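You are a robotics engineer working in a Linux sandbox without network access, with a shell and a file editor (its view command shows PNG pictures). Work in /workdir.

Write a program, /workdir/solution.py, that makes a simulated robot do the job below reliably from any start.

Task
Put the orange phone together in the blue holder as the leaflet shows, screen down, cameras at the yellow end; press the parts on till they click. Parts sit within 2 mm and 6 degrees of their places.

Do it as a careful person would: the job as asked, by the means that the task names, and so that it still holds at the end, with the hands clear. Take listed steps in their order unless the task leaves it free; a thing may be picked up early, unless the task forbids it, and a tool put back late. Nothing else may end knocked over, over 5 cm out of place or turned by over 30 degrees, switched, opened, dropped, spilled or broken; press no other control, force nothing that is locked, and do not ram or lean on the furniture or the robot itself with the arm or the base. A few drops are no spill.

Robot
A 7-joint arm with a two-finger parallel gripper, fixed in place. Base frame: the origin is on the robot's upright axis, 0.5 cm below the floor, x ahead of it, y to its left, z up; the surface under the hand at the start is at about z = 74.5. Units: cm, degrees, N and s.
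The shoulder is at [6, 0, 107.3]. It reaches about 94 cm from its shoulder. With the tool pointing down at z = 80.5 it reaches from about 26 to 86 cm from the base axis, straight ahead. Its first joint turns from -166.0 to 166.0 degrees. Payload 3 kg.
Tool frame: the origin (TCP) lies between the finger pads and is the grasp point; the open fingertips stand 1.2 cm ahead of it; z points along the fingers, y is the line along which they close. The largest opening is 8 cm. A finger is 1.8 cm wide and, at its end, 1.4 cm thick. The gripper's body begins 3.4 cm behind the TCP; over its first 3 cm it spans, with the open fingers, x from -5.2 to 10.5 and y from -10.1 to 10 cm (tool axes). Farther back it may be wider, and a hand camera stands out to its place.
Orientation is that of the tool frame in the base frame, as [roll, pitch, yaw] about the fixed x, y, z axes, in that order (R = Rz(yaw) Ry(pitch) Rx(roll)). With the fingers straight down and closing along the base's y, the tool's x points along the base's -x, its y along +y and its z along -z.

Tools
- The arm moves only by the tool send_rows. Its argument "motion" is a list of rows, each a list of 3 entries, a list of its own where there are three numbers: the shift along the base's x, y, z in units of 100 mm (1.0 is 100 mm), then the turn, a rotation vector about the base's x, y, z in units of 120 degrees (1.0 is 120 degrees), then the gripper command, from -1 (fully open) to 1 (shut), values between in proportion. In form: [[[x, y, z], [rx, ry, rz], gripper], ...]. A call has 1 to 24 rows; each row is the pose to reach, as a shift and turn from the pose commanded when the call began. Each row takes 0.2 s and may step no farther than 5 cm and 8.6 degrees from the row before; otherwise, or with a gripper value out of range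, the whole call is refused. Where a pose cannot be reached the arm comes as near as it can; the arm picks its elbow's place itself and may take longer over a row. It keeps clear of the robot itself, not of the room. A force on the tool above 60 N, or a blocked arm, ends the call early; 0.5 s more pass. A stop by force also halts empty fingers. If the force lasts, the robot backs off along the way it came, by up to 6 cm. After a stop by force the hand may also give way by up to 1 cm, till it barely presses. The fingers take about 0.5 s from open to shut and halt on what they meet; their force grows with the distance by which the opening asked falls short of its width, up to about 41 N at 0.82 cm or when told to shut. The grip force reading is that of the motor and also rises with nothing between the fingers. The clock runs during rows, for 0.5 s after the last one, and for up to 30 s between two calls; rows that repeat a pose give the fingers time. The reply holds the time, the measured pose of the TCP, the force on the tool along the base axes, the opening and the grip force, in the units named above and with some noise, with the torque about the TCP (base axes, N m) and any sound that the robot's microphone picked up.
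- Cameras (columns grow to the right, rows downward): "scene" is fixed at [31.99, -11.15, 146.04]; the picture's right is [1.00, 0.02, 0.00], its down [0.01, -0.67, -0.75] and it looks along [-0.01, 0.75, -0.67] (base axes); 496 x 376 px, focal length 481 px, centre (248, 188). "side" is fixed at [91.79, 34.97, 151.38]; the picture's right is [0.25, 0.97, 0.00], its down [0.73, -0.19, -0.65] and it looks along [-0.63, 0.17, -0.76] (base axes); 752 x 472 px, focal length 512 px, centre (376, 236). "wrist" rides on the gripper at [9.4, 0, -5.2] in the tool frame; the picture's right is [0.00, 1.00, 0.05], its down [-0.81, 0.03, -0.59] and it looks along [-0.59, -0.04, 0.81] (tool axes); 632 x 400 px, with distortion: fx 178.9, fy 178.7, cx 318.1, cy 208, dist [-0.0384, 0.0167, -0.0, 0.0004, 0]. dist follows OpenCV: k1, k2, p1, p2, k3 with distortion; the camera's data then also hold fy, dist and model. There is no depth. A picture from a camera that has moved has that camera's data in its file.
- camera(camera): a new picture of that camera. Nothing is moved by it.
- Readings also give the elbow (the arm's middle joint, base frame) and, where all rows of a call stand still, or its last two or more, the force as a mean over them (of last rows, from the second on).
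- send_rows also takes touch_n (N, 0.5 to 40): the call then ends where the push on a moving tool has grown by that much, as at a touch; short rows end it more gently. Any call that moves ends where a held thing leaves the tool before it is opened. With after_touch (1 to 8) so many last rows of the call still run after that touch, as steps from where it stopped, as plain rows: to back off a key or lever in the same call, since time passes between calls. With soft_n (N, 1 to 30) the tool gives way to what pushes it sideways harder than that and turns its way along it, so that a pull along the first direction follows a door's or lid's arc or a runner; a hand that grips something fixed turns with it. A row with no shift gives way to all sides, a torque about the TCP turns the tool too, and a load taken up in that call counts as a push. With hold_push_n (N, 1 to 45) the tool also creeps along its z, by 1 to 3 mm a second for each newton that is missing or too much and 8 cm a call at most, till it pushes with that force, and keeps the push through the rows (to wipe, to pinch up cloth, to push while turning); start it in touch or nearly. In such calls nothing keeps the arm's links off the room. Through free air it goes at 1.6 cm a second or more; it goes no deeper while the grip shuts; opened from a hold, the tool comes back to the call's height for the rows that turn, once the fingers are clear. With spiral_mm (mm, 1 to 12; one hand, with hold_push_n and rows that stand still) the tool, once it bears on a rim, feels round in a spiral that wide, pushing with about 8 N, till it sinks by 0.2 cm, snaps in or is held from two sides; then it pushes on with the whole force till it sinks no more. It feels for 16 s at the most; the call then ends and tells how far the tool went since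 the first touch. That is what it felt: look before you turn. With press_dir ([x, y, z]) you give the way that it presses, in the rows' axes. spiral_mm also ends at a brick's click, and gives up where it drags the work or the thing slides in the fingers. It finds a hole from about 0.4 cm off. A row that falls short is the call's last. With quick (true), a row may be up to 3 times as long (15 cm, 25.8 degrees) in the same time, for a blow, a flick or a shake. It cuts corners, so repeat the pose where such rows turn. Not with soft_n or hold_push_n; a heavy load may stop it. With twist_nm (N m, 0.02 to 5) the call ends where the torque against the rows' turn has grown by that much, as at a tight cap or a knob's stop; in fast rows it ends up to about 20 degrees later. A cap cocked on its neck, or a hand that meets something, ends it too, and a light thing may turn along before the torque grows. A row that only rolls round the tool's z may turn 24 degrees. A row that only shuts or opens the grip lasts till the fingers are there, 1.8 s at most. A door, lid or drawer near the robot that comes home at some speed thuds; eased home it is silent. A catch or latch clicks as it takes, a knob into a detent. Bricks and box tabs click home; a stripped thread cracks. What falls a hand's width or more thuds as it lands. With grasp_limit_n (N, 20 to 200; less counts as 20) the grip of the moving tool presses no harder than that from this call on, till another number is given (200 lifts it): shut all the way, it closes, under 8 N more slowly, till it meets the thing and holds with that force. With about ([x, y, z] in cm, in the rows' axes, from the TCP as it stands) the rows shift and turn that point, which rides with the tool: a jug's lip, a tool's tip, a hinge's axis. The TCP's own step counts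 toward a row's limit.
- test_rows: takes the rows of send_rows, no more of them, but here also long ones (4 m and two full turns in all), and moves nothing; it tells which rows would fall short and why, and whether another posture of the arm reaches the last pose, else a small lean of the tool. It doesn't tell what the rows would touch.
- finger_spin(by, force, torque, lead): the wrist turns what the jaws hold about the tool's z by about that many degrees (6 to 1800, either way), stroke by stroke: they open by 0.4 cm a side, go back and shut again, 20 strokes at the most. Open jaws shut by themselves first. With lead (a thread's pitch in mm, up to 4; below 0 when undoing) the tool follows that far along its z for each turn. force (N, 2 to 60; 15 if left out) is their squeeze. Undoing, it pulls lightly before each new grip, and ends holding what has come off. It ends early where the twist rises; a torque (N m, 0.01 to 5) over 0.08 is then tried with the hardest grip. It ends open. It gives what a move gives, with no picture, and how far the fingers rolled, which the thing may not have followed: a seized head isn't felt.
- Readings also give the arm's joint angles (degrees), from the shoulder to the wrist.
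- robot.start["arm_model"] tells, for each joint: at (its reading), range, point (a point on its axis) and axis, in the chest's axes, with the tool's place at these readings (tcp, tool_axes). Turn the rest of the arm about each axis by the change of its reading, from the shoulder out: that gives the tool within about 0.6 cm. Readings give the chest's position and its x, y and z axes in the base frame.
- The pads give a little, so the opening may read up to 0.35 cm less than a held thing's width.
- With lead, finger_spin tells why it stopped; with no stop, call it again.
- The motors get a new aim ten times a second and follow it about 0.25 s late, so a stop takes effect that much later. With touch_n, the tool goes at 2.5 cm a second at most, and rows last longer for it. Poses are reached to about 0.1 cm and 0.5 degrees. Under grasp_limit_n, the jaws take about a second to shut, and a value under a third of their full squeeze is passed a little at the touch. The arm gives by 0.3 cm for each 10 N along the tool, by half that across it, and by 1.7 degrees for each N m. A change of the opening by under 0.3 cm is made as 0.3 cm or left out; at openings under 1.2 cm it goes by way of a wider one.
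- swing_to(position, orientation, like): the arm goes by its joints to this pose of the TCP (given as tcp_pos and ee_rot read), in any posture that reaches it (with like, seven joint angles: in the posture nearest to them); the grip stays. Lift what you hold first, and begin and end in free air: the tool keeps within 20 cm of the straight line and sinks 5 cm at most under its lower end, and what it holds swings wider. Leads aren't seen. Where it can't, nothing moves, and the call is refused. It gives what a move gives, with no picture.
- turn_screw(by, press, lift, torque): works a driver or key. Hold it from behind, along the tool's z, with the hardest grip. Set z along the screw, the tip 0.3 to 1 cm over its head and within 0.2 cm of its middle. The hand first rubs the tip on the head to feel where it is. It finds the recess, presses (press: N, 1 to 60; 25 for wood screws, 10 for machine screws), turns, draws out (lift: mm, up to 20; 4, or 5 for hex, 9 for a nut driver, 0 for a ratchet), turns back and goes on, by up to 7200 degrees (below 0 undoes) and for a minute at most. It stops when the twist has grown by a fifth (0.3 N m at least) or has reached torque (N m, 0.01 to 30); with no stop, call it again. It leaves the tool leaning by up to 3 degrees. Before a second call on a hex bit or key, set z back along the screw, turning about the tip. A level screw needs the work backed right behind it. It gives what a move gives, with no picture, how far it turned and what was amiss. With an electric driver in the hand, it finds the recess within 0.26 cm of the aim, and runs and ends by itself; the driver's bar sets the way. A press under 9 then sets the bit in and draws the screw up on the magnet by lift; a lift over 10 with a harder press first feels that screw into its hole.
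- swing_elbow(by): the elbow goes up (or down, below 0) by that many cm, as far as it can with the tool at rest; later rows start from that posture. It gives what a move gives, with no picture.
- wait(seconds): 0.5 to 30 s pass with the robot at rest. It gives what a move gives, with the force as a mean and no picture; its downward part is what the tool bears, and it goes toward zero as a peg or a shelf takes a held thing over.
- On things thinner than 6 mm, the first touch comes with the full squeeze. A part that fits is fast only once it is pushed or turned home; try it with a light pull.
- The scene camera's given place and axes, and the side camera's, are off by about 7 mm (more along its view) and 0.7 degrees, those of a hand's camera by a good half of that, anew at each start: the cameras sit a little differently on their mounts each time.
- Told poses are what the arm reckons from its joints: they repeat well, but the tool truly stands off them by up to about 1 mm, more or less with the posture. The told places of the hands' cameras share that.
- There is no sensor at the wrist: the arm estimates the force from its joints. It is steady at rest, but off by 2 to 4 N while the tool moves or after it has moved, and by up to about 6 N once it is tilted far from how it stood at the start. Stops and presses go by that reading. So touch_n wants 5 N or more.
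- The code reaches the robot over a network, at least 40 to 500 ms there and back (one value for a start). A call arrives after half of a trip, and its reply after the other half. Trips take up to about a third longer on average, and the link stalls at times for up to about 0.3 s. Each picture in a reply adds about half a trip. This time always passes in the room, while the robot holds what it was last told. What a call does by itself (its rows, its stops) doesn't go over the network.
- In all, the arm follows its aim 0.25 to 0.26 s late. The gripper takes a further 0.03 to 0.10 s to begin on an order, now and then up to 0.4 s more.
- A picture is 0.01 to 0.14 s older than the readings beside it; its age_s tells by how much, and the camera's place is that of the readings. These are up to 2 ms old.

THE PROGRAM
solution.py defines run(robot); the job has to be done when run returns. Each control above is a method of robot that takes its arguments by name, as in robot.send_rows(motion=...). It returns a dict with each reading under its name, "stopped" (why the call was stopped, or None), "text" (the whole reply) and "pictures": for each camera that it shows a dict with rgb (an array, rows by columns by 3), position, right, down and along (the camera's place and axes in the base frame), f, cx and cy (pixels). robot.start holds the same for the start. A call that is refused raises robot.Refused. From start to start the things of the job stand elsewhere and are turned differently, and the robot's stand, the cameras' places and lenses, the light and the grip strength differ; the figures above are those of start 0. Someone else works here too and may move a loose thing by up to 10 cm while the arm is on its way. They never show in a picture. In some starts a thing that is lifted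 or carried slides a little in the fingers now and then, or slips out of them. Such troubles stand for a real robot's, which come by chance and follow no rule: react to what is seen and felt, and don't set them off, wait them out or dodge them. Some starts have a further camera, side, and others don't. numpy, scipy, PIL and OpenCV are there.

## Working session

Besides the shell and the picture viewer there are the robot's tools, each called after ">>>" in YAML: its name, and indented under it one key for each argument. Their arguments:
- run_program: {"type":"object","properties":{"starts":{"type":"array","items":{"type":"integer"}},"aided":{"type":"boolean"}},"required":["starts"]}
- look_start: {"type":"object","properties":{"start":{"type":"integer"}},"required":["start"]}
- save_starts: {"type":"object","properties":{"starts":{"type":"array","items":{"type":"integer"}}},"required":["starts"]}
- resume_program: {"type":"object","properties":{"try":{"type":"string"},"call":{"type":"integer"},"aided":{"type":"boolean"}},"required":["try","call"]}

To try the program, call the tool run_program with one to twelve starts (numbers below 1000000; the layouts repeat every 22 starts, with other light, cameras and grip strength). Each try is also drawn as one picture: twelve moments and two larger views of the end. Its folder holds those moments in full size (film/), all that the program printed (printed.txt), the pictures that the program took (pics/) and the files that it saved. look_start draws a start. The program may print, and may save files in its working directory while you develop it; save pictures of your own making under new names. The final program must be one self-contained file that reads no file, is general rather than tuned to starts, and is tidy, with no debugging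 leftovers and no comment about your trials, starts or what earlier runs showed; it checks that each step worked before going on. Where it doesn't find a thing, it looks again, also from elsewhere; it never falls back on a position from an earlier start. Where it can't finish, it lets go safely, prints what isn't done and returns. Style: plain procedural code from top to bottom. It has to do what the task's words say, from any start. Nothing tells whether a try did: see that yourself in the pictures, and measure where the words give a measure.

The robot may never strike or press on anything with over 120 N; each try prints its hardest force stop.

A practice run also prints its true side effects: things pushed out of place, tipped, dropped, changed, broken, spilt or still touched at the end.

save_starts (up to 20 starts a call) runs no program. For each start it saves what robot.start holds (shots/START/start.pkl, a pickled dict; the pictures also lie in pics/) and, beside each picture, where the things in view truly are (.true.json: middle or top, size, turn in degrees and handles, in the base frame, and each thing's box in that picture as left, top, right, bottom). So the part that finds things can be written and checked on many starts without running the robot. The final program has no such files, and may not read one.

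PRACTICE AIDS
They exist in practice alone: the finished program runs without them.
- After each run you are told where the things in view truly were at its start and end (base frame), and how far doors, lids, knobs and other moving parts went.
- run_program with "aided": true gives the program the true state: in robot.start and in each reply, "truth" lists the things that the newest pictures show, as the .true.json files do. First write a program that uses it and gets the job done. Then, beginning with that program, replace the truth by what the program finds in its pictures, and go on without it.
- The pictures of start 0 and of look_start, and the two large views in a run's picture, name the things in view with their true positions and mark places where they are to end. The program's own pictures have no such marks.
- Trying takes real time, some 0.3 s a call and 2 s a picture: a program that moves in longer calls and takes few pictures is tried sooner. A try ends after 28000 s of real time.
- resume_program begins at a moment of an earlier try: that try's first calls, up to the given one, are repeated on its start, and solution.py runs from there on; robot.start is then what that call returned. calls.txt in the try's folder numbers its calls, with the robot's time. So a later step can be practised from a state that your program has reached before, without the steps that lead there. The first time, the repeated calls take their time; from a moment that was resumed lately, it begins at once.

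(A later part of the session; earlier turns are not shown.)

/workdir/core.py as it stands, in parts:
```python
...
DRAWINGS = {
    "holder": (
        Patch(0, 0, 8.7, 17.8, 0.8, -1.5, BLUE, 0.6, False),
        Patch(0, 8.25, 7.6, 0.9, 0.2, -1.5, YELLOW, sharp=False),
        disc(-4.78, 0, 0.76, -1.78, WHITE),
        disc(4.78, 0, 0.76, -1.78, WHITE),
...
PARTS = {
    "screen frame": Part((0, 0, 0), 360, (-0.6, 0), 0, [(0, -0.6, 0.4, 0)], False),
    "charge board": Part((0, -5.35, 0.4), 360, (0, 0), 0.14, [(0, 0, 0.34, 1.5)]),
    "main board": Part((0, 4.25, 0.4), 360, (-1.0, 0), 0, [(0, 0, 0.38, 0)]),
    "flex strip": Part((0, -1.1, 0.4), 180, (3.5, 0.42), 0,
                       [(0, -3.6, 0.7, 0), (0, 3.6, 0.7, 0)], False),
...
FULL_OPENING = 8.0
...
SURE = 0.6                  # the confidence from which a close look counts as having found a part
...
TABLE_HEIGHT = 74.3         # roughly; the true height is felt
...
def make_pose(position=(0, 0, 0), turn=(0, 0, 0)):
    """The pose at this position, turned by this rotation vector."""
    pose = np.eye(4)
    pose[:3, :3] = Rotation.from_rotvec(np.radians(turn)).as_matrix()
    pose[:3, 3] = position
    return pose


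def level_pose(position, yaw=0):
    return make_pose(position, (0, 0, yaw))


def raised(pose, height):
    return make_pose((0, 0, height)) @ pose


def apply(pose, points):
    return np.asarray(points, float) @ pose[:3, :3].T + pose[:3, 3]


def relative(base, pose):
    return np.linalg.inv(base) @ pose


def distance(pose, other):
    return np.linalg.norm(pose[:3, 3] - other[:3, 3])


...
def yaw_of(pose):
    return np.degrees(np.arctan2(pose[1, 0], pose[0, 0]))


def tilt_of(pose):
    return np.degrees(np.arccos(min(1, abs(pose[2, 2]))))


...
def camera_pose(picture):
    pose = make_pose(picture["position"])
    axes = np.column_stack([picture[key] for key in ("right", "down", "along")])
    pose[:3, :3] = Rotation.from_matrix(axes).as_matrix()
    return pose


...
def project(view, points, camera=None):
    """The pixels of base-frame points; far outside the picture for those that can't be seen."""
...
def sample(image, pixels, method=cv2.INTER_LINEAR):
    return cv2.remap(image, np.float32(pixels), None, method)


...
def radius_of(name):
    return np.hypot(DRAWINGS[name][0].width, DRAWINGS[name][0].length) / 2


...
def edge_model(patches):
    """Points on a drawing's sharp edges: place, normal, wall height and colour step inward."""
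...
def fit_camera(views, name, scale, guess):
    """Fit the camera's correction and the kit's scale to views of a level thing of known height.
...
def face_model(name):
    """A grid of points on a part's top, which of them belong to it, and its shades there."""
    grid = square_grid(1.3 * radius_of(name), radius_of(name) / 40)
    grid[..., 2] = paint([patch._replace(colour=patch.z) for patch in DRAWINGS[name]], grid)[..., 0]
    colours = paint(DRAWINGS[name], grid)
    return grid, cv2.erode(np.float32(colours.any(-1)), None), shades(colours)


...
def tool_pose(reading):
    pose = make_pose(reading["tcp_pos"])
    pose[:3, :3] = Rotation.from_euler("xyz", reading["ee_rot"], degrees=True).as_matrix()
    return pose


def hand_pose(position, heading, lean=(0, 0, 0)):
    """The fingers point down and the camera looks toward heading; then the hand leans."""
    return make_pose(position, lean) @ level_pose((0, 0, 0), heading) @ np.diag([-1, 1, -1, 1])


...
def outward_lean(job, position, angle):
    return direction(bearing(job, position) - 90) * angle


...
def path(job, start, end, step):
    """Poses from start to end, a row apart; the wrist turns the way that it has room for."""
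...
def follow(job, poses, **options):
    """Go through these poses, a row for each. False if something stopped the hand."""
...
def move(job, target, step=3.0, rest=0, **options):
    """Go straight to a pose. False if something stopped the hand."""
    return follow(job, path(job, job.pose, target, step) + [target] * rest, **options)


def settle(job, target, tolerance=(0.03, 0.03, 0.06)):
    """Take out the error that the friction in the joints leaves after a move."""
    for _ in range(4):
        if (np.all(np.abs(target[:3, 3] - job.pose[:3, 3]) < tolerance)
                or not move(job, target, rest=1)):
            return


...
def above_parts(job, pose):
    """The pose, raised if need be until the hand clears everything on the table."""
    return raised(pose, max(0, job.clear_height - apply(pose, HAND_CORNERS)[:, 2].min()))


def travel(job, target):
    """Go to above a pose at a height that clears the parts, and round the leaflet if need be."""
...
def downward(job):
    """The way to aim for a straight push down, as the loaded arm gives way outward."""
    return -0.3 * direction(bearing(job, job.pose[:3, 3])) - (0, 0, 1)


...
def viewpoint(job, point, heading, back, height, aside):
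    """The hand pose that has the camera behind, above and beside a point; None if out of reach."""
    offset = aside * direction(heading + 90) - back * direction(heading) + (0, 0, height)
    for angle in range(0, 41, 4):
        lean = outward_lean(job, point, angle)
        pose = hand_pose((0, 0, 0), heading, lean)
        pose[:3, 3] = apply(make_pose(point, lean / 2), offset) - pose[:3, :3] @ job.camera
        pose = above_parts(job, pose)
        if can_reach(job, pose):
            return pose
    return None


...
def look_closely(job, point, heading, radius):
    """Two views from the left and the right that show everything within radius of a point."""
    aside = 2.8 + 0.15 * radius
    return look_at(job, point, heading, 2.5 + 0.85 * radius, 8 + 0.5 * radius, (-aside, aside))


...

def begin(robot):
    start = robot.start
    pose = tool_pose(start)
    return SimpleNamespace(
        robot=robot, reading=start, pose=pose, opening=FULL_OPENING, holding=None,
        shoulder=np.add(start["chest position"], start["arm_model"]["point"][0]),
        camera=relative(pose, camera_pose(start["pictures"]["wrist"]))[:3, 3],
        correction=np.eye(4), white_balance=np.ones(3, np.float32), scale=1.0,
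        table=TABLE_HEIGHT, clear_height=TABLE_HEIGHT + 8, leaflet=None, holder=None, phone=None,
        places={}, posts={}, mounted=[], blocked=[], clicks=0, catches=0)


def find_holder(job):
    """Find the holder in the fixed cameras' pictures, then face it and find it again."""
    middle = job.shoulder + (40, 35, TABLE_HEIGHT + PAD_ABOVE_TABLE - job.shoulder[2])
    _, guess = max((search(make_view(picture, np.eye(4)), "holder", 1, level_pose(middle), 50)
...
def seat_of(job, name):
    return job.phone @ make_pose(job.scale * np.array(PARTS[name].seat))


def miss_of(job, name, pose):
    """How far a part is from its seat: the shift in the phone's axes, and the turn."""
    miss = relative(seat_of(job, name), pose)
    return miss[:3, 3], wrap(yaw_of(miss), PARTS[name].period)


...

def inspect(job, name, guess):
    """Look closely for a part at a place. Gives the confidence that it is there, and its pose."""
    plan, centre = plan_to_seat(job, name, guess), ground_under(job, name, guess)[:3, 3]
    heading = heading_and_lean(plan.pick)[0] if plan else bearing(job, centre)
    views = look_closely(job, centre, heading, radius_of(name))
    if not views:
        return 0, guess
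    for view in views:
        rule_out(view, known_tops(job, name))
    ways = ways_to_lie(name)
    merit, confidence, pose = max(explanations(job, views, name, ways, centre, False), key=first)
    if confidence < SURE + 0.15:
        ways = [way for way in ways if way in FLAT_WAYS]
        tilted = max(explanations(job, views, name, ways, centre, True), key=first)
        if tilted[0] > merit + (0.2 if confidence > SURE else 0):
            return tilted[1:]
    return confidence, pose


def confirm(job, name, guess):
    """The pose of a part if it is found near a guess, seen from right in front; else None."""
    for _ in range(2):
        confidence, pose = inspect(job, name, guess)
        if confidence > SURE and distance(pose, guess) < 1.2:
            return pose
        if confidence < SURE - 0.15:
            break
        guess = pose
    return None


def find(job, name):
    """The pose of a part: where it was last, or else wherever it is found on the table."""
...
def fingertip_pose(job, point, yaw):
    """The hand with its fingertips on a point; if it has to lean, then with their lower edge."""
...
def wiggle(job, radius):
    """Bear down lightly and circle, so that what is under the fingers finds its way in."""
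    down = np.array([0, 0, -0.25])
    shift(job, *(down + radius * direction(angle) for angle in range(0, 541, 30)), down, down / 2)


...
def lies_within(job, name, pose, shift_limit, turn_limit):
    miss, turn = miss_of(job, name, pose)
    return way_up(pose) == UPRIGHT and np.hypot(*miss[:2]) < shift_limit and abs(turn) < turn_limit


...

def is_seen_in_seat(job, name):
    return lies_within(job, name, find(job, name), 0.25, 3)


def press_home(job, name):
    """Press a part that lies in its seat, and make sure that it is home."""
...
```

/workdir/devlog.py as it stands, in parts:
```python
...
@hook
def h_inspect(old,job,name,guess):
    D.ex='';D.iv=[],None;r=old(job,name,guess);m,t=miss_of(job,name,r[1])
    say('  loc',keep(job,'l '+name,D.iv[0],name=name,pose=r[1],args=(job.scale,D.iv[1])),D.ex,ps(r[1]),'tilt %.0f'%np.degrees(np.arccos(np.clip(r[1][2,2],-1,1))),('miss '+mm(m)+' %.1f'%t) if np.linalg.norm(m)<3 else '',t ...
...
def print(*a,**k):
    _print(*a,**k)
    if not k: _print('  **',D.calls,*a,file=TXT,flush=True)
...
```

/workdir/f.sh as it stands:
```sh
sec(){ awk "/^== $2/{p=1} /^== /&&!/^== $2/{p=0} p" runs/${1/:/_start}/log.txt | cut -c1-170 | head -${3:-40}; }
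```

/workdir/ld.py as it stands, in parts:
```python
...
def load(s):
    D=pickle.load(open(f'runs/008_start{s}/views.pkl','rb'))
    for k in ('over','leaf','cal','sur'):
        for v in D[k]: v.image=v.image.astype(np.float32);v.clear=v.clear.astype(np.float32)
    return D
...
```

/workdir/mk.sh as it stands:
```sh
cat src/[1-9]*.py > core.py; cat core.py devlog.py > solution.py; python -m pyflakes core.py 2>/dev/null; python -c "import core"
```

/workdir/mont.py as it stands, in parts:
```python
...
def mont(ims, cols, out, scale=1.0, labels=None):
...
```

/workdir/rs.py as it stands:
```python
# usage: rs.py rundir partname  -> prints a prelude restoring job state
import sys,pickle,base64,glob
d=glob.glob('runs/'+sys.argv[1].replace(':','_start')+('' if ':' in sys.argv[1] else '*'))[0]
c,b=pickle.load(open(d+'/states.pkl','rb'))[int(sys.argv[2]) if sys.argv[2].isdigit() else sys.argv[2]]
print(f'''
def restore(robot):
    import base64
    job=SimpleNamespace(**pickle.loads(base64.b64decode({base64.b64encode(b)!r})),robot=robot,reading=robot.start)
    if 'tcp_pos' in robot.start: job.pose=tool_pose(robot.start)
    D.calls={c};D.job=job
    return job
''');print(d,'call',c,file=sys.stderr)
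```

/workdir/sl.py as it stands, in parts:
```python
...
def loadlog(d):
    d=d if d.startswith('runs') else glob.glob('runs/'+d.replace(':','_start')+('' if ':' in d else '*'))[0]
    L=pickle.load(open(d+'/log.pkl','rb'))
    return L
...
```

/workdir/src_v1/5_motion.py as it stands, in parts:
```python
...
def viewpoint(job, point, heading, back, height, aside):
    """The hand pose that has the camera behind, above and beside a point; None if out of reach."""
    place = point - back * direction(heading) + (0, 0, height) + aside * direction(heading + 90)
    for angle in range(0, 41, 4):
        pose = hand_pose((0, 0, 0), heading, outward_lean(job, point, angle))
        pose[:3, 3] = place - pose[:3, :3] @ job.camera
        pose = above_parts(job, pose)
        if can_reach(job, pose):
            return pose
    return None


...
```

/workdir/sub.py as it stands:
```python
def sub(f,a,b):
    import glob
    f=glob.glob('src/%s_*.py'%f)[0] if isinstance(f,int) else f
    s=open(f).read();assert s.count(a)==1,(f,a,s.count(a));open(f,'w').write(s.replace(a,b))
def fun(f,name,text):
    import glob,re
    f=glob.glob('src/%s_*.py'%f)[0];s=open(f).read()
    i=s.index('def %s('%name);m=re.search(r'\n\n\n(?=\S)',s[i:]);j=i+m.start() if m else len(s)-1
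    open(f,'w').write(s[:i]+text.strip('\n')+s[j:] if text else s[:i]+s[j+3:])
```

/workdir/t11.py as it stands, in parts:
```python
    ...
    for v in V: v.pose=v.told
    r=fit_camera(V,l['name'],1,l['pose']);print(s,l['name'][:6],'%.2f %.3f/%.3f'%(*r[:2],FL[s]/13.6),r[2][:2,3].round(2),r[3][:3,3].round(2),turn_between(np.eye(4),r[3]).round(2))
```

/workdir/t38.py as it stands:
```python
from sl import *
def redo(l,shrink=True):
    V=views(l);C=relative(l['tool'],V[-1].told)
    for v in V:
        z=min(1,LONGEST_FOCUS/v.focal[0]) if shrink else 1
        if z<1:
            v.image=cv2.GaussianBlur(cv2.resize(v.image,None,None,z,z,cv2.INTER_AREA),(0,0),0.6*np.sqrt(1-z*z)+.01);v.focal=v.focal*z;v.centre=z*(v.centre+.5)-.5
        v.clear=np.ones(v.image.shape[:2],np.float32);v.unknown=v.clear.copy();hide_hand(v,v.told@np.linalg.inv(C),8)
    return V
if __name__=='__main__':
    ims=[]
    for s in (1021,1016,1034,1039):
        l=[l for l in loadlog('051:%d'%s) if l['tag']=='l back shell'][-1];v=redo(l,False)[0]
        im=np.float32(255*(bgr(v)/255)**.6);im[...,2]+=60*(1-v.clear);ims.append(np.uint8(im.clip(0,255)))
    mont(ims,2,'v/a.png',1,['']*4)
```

```bash
cd /workdir && . ./f.sh; for d in runs/051_*; do echo $d; grep "^cal" $d/log.txt | cut -c1-150; done; sec 051:1010 "screen frame" 14; for s in 74 1003 1010 1021; do sec 051:$s "heat spreader" 4 | grep loc; done
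```

```text
runs/051_start1003
cal 0 holder 0.70 s=1.0222 (42.21 62.95 75.94) -49.5 [0.24 0.4  0.3 ] [-0.06 -0.25  0.16] f 270.3
cal 25 screen frame 0.77 s=1.0279 (42.18 62.89 75.94) -49.5 [0.14 0.36 0.22] [-0.12  0.11  0.09] f 270.3
runs/051_start1010
cal 0 holder 0.53 s=1.0720 (26.55 66.96 76.28) -36.2 [-0.4   0.55  0.  ] [-0.38 -0.32 -0.29] f 298.2
cal 25 screen frame 0.71 s=1.0724 (26.15 66.87 76.28) -36.4 [-0.16  0.28 -0.22] [-0.39 -0.06 -0.24] f 298.2
runs/051_start1014
cal 0 holder 0.68 s=1.0745 (70.06 28.68 76.67) -76.3 [ 0.59  0.17 -0.17] [ 0.29 -0.07  0.2 ] f 135.2
cal 25 screen frame 0.83 s=1.0557 (69.99 28.71 76.67) -76.0 [ 0.6  -0.11 -0.01] [-0.43  0.05  0.13] f 135.2
runs/051_start1016
cal 0 holder 0.73 s=0.9348 (67.08 11.73 76.16) -90.9 [ 0.04  0.07 -0.4 ] [ 0.34 -0.54 -0.28] f 134.4
cal 25 screen frame 0.82 s=0.9452 (67.05 11.75 76.16) -91.0 [-0.06 -0.03 -0.53] [ 0.01 -0.15 -0.29] f 134.4
runs/051_start1021
cal 0 holder 0.66 s=1.0676 (30.59 70.71 75.88) -38.0 [0.26 0.64 0.01] [-0.12  0.13  0.29] f 293.9
cal 26 screen frame 0.70 s=1.0690 (30.57 70.65 75.88) -38.1 [ 0.17  0.56 -0.01] [-0.28  0.41  0.41] f 293.9
runs/051_start1034
cal 0 holder 0.69 s=1.0728 (36.19 66.11 76.88) -36.6 [-0.14  0.5   0.07] [ 0.46  0.26 -0.31] f 182.5
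cal 26 screen frame 0.85 s=1.0637 (36.19 66.05 76.88) -36.9 [-0.16  0.24  0.18] [-0.3   0.34 -0.12] f 182.5
runs/051_start1035
cal 0 holder 0.69 s=1.0295 (65.38 21.83 75.49) -88.5 [-0.21  0.27 -0.67] [ 0.83 -0.13 -0.19] f 153.8
cal 28 screen frame 0.85 s=1.0138 (65.33 21.78 75.49) -89.1 [-0.14 -0.07 -0.55] [-0.17 -0.5   0.1 ] f 153.8
runs/051_start1039
cal 0 holder 0.68 s=0.9676 (67.57 0.43 75.29) -100.6 [ 0.26  0.34 -0.06] [0.72 0.11 0.1 ] f 137.9
cal 25 screen frame 0.86 s=0.9691 (67.57 0.42 75.29) -100.7 [ 0.17  0.24 -0.08] [0.38 0.47 0.25] f 137.9
runs/051_start74
cal 0 holder 0.67 s=0.9437 (39.30 58.41 76.80) -47.2 [ 0.15 -0.06  0.37] [0.02 0.01 0.35] f 297.4
cal 27 screen frame 0.77 s=0.9364 (39.25 58.39 76.80) -47.2 [ 0.11 -0.05  0.51] [0.07 0.17 0.31] f 297.4
== screen frame call 74 t 152.8
  loc 22  U1.49/0.78 D0.50/0.51 (13.72 68.07 75.63) 142.7 tilt 0   T[14.2, 68.2] 143/0 z[75.6, 76.5]
  take 86 off 0.4 0.3 -0.2 open 6.32/6.43 lean 0 wrist 149
  hand 23  | 0.38 y-0.9 r-1.2 | 0.29 y-0.6 r-1.5 (26.60 66.94 77.67) -36.4  T[26.4, 66.7] -36/1 z[77.6, 78.6]
  letgo 100 -2.4 0.0 1.6 [0.5, -0.3, -0.6]
   gf [(6.36, 19.6), (6.47, 1.2), (7.68, 0.0), (7.68, 0.0)]
  touch 106 0.3 lean 0
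  push 113  7/0:0.1 15/-0:-0.2 21/-1:-0.6 25/0:-0.6 28/1:-0.6 29/0:-0.7 1/-1:0.2
  loc 24  U1.51/0.80 D0.14/0.15 (26.60 66.96 76.29) -36.6 tilt 0 miss 0.4 0.3 0.1 -0.4  T[26.2, 66.9] -36/0 z[76.3, 77.1]
cal 25 screen frame 0.71 s=1.0724 (26.15 66.87 76.28) -36.4 [-0.16  0.28 -0.22] [-0.39 -0.06 -0.24] f 298.2
  loc 49  U1.01/0.86 x0.61/0.51 y0.63/0.54 (66.29 32.88 76.36) -76.7 tilt 0   T[66.3, 32.9] -77/0 z[76.4, 76.7]
  loc 47  U1.00/0.85 x0.58/0.49 y0.57/0.48 (68.69 43.69 75.29) -38.0 tilt 0   T[68.6, 43.6] 142/0 z[75.2, 75.6]
  loc 48  U0.96/0.81 x0.51/0.42 y0.70/0.61 (57.19 44.29 75.38) -36.2 tilt 0   T[57.2, 44.2] 144/0 z[75.5, 75.8]
  loc 53  U0.97/0.82 x0.48/0.39 y0.58/0.49 (59.69 51.80 75.07) -39.8 tilt 0   T[59.6, 51.8] -40/0 z[75.0, 75.4]
```

```bash
cd /workdir; cat > t40.py <<'EOF'
from t38 import *
for s in sys.argv[1:]:
    L=loadlog(s);C=[l for l in L if l['tag'][0]=='c'];l=C[0];V=redo(l)
    for v in V: v.pose=v.told
    sh,sc,P,corr=fit_camera(V,'holder',1.0,l['pose']@level_pose((0.3,-0.4,0),1))
    d=relative(C[1]['pose'],P);o=relative(C[1]['pose'],l['pose'])
    print(s,len(V),'%.2f %.3f'%(sh,sc),'final %.3f'%L[-1]['scale'],'new',(10*d[:2,3]).round(1),'old',(10*o[:2,3]).round(1),corr[:3,3].round(2))
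    for l in L:
        if l['tag']=='l heat spreader':
            g,inside,_=face_model('heat spreader');print('   vis',[round(float((sample(v.clear,project(v,apply(l['pose'],g*sc)))*inside).sum()/inside.sum()),2) for v in redo(l)])
    if s.endswith('1010'):
        ims=[]
        for v in V:
            im=np.uint8(255*(bgr(v)/255)**.7)
            for p in project(v,apply(P,edge_model(DRAWINGS['holder'])[0]*sc)): cv2.circle(im,(int(p[0]*16),int(p[1]*16)),6,(255,0,255),-1,cv2.LINE_AA,4)
            ims.append(im)
        mont(ims,3,'v/a.png',1,['']*len(ims))
EOF
python t40.py 051:74 051:1003 051:1010 051:1021
```

```text
051:74 6 0.71 0.943 final 0.936 new [-0.2  0.5] old [0.2 0.5] [0.14 0.   0.41]
   vis [1.0, 1.0]
051:1003 6 0.73 1.022 final 1.028 new [-0.3  0.6] old [-0.3  0.6] [0.25 0.41 0.31]
   vis [1.0, 1.0]
051:1010 6 0.72 1.080 final 1.072 new [-1.  -0.1] old [2.7 3.1] [-0.19  0.38 -0.32]
   vis [1.0, 0.35]
051:1021 6 0.77 1.067 final 1.069 new [-0.2  0.6] old [-0.2  0.6] [0.26 0.62 0.01]
   vis [1.0, 1.0]
```

View /workdir/v/a.png

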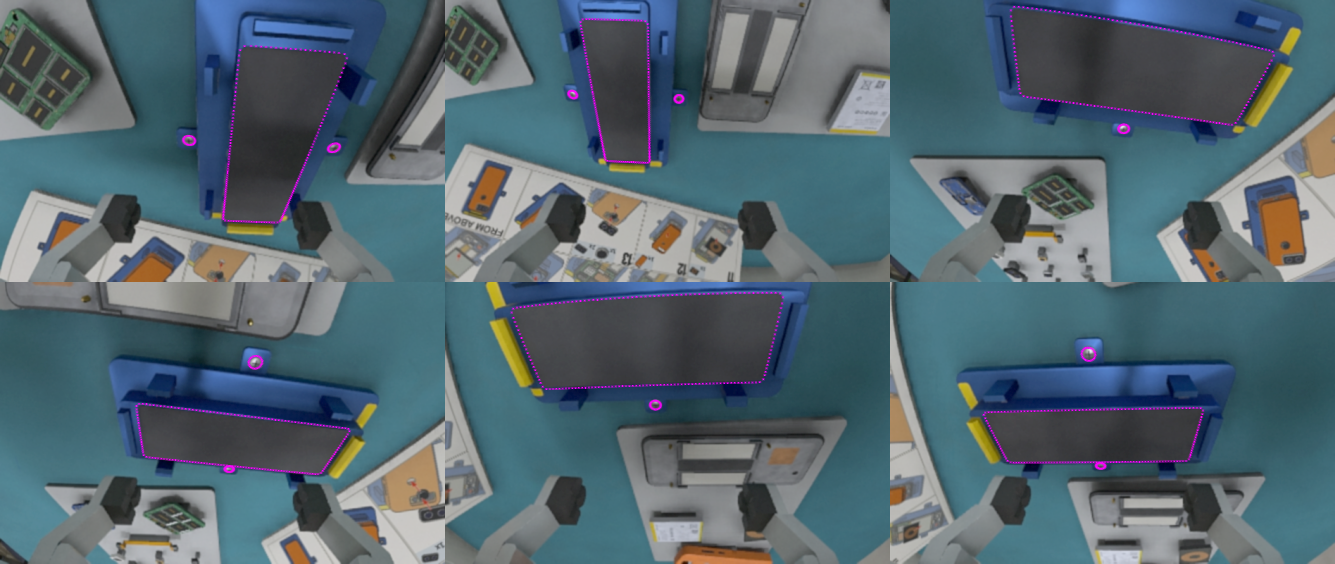

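```bash
cd /workdir && python - <<'EOF'
from t38 import *
l=[l for l in loadlog('051:1010') if l['tag']=='l heat spreader'][0];ims=[]
for v in redo(l):
    im=np.float32(255*(bgr(v)/255)**.6);im[...,2]+=60*(1-v.clear);im=np.uint8(im.clip(0,255));cv2.circle(im,np.int32(project(v,l['pose'][:3,3])),5,(255,0,255));ims.append(im);print(v.pose[:3,3]-l['pose'][:3,3],v.pose[:3,2])
mont(ims,2,'v/a.png',1,['']*2)
EOF
```

```text
[ 0.79516647 -4.69332243  9.84364501] [ 0.36291062  0.51763044 -0.77482554]
[-6.22640348 -3.08731907  6.94735051] [ 0.63298939  0.74516611 -0.20988546]
```

View /workdir/v/a.png

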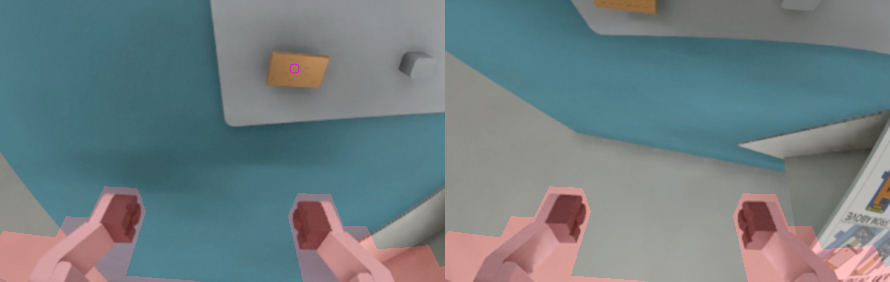

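```bash
cd /workdir && python - <<'EOF'
from sub import *
sub(5,'''        lean = outward_lean(job, point, angle)
        pose = hand_pose((0, 0, 0), heading, lean)
        pose[:3, 3] = apply(make_pose(point, lean / 2), offset) - pose[:3, :3] @ job.camera
''','''        pose = hand_pose((0, 0, 0), heading, outward_lean(job, point, angle))
        swing = outward_lean(job, point, max(angle / 2, angle - job.view_to_spare))
        pose[:3, 3] = apply(make_pose(point, swing), offset) - pose[:3, :3] @ job.camera
''')
fun(6,'begin','''
def begin(robot):
    """The record of all that is known about the job."""
    start = robot.start
    pose, picture = tool_pose(start), start["pictures"]["wrist"]
    camera = relative(pose, camera_pose(picture))
    half_view = np.degrees(np.arctan(picture["cy"] / picture["f"]))
    return SimpleNamespace(
        robot=robot, reading=start, pose=pose, opening=FULL_OPENING, holding=None,
        shoulder=np.add(start["chest position"], start["arm_model"]["point"][0]),
        camera=camera[:3, 3], view_to_spare=max(half_view - tilt_of(camera) + 4, 0),
        correction=np.eye(4), white_balance=np.ones(3, np.float32), scale=1.0,
        table=TABLE_HEIGHT, clear_height=TABLE_HEIGHT + 8, leaflet=None, holder=None, phone=None,
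        places={}, posts={}, mounted=[], blocked=[], clicks=0, catches=0)
''')
fun(7,'confirm','''
def confirm(job, name, guess):
    """The pose of a part if it is found near a guess, seen from right in front; else None."""
    for margin in (0, 0, 2):
        confidence, pose = inspect(job, name, guess, margin)
        if confidence > SURE and distance(pose, guess) < 1.2:
            return pose
        if confidence < SURE - 0.15:
            break
        guess = pose
    return None
''')
sub(7,'def inspect(job, name, guess):','def inspect(job, name, guess, margin):')
sub(7,'views = look_closely(job, centre, heading, radius_of(name))','views = look_closely(job, centre, heading, radius_of(name) + margin)')
sub('devlog.py','def h_inspect(old,job,name,guess):','def h_inspect(old,job,name,*a):')
sub('devlog.py','r=old(job,name,guess);m,t','r=old(job,name,*a);m,t')
fun(7,'nudge','''
def sideways_misses(job, name, pose):
    """How far to a side of its place a part lies, at each spot at which it is pressed."""
    spots = job.scale * np.array(PARTS[name].presses)[:, :3]
    return np.abs(apply(relative(seat_of(job, name), pose), spots) - spots)[:, 0]


def nudge(job, name, pose):
    """Slide and turn a part that lies just off its seat into it, under the fingertips.

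    On a part with a catch they barely bear, so that it doesn't click on the way.
    """
    part, seat, ((x, y, z), turn) = PARTS[name], seat_of(job, name), miss_of(job, name, pose)
    index, depth = (-1, 0.05) if part.catch else (sideways_misses(job, name, pose).argmax(), 0.2)
    *spot, job.opening = job.scale * np.array(part.presses[index])
    end = fingertip_pose(job, apply(seat, spot), yaw_of(job.phone))
    turn -= np.clip(turn, -1.2 / radius_of(name), 1.2 / radius_of(name))
    start = seat @ level_pose((x, y, max(z - 0.2, 0)), turn) @ relative(seat, end)
    travel(job, start)
    move(job, raised(start, 0.5), step=0.5, touch_n=10)
    settle(job, raised(start, 0.5))
    follow(job, [make_pose(depth * downward(job)) @ pose
                 for pose in [start] * 2 + path(job, start, end, 0.05) + [end]])
    if job.pose[2, 3] > end[2, 3] + 0.18 and not job.clicks:
        wiggle(job, 0.2)
    move(job, above_parts(job, job.pose), step=0.7)
''')
fun(7,'is_seen_in_seat','''
def is_seen_in_seat(job, name):
    pose = find(job, name)
    return lies_within(job, name, pose, 0.25, 3) and max(sideways_misses(job, name, pose)) < 0.125
''')
EOF
for d in runs/035_* runs/040_* runs/051_*; do grep -B1 "^cal.*screen frame" $d/log.txt | head -1 | sed 's/.*miss//' | cut -c1-20 | tr '\n' '|'; done; echo; grep -B3 -m1 "^== battery" runs/051_start1035/log.txt | cut -c1-100; python -c "
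import pickle;print([k for k in pickle.load(open('runs/051_start1035/states.pkl','rb'))][20:30])"
```

```text
 0.2 0.4 -0.4 -0.3 | 0.1 0.1 -0.7 0.0 | -0.1 0.5 -0.1 -0.4 | -0.3 0.3 -0.0 -0.1 | -0.1 -0.4 0.0 -0.2 | -0.2 0.6 0.0 0.1 | 0.1 0.0 -0.2 0.0 | -0.1 -0.0 1.1 -0.3 | -0.2 0.4 -0.5 -0.2 | -0.3 -0.5 0.1 -0.4 | -0.0 0.1 -0.3 -0.3 | 0.5 0.7 -0.1 -0.3 | -0.3 -0.5 0.4 -0.2 | 0.1 1.0 -0.6 -0.2 | -0.3 0.1 0.3 -0.1 | -0.2 -0.2 -0.1 0.1 | 0.1 0.5 0.5 0.1 | 0.4 -0.3 -0.1 -0.3 | 0.4 0.3 0.1 -0.4  T| 0.3 0.0 0.9 0.1  T[| -0.1 0.0 -0.4 -0.4 | 0.0 -0.2 -0.2 -0.1 | 0.3 -0.0 0.6 -0.3  | 0.3 0.0 0.7 -0.2  T| -0.1 0.5 -0.3 -0.1 | -0.0 -0.9 0.7 -0.1 |
    ! 575 ['heard: snap'] (59.37 23.60 77.72) -178.9
  push 577  10/1:0.9 18/0:-0.7 25/1:-0.9 0/-0:0.8
  loc 69  U1.16/0.80 D0.42/0.33 y0.39/0.16 (64.33 21.63 75.81) -86.6 tilt 0 miss 1.3 1.0 -0.8 2.3  T
== battery call 582 t 921.7
['small camera', 470, 'loudspeaker', 507, 'vibration motor', 546, 578, 'battery', 586, 672]
```

```bash
cd /workdir && ls && wc -l src/*.py && cat mk.sh mr.sh
```

```text
H.pkl
HP.pkl
a.py
an.py
b.py
ba.py
cal8.pkl
core.py
dev.py
devlog.py
e1.py
ex1.py
ex2.py
ex3.py
exl.py
exl2.py
exlib.py
f.sh
fin.py
fin2.py
flex.pkl
ld.py
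log.txt
meas.py
mk.sh
mont.py
mr.sh
p.py
pics
rs.py
runs
shots
show.py
sl.py
sm.py
so.py
solution.py
src
src_v1
start0
sub.py
t1.py
t10.py
t11.py
t12.py
t13.py
t14.py
t15.py
t16.py
t17.py
t18.py
t19.py
t2.py
t20.py
t21.py
t22.py
t23.py
t24.py
t25.py
t26.py
t27.py
t28.py
t29.py
t3.py
t30.py
t31.py
t32.py
t33.py
t34.py
t35.py
t36.py
t37.py
t38.py
t39.py
t4.py
t40.py
t5.py
t6.py
t7.py
t8.py
t9.py
tr.py
v
  130 src/1_head.py
   74 src/2_parts.py
   60 src/3_geom.py
  446 src/4_vision.py
  216 src/5_motion.py
  152 src/6_setup.py
  662 src/7_work.py
 1740 total
cat src/[1-9]*.py > core.py; cat core.py devlog.py > solution.py; python -m pyflakes core.py 2>/dev/null; python -c "import core"
# usage: sh mr.sh run key [count]  -> solution.py that resumes and mounts count parts
sh mk.sh && python rs.py "$1" "$2" >> solution.py && cat >> solution.py <<EOT
def resume(robot):
    job=restore(robot)
    if not hasattr(job,'table'):
        job.table=job.holder[2,3]-2.24*job.scale
    if not hasattr(job,'catches'): job.catches=sum(PARTS[n].catch for n in job.mounted)
    job.holding=None;job.blocked=getattr(job,'blocked',[])
    if not hasattr(job,'posts'): job.posts=dict(job.places)
    job.posts={n:level_pose((*p[:2,3],job.table+1.55*job.scale),yaw_of(p)) for n,p in job.posts.items()}
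    for name in list(PARTS)[len(job.mounted):][:${3:-1}]: mount(job,name)
    move(job,raised(job.pose,10))
EOT
```

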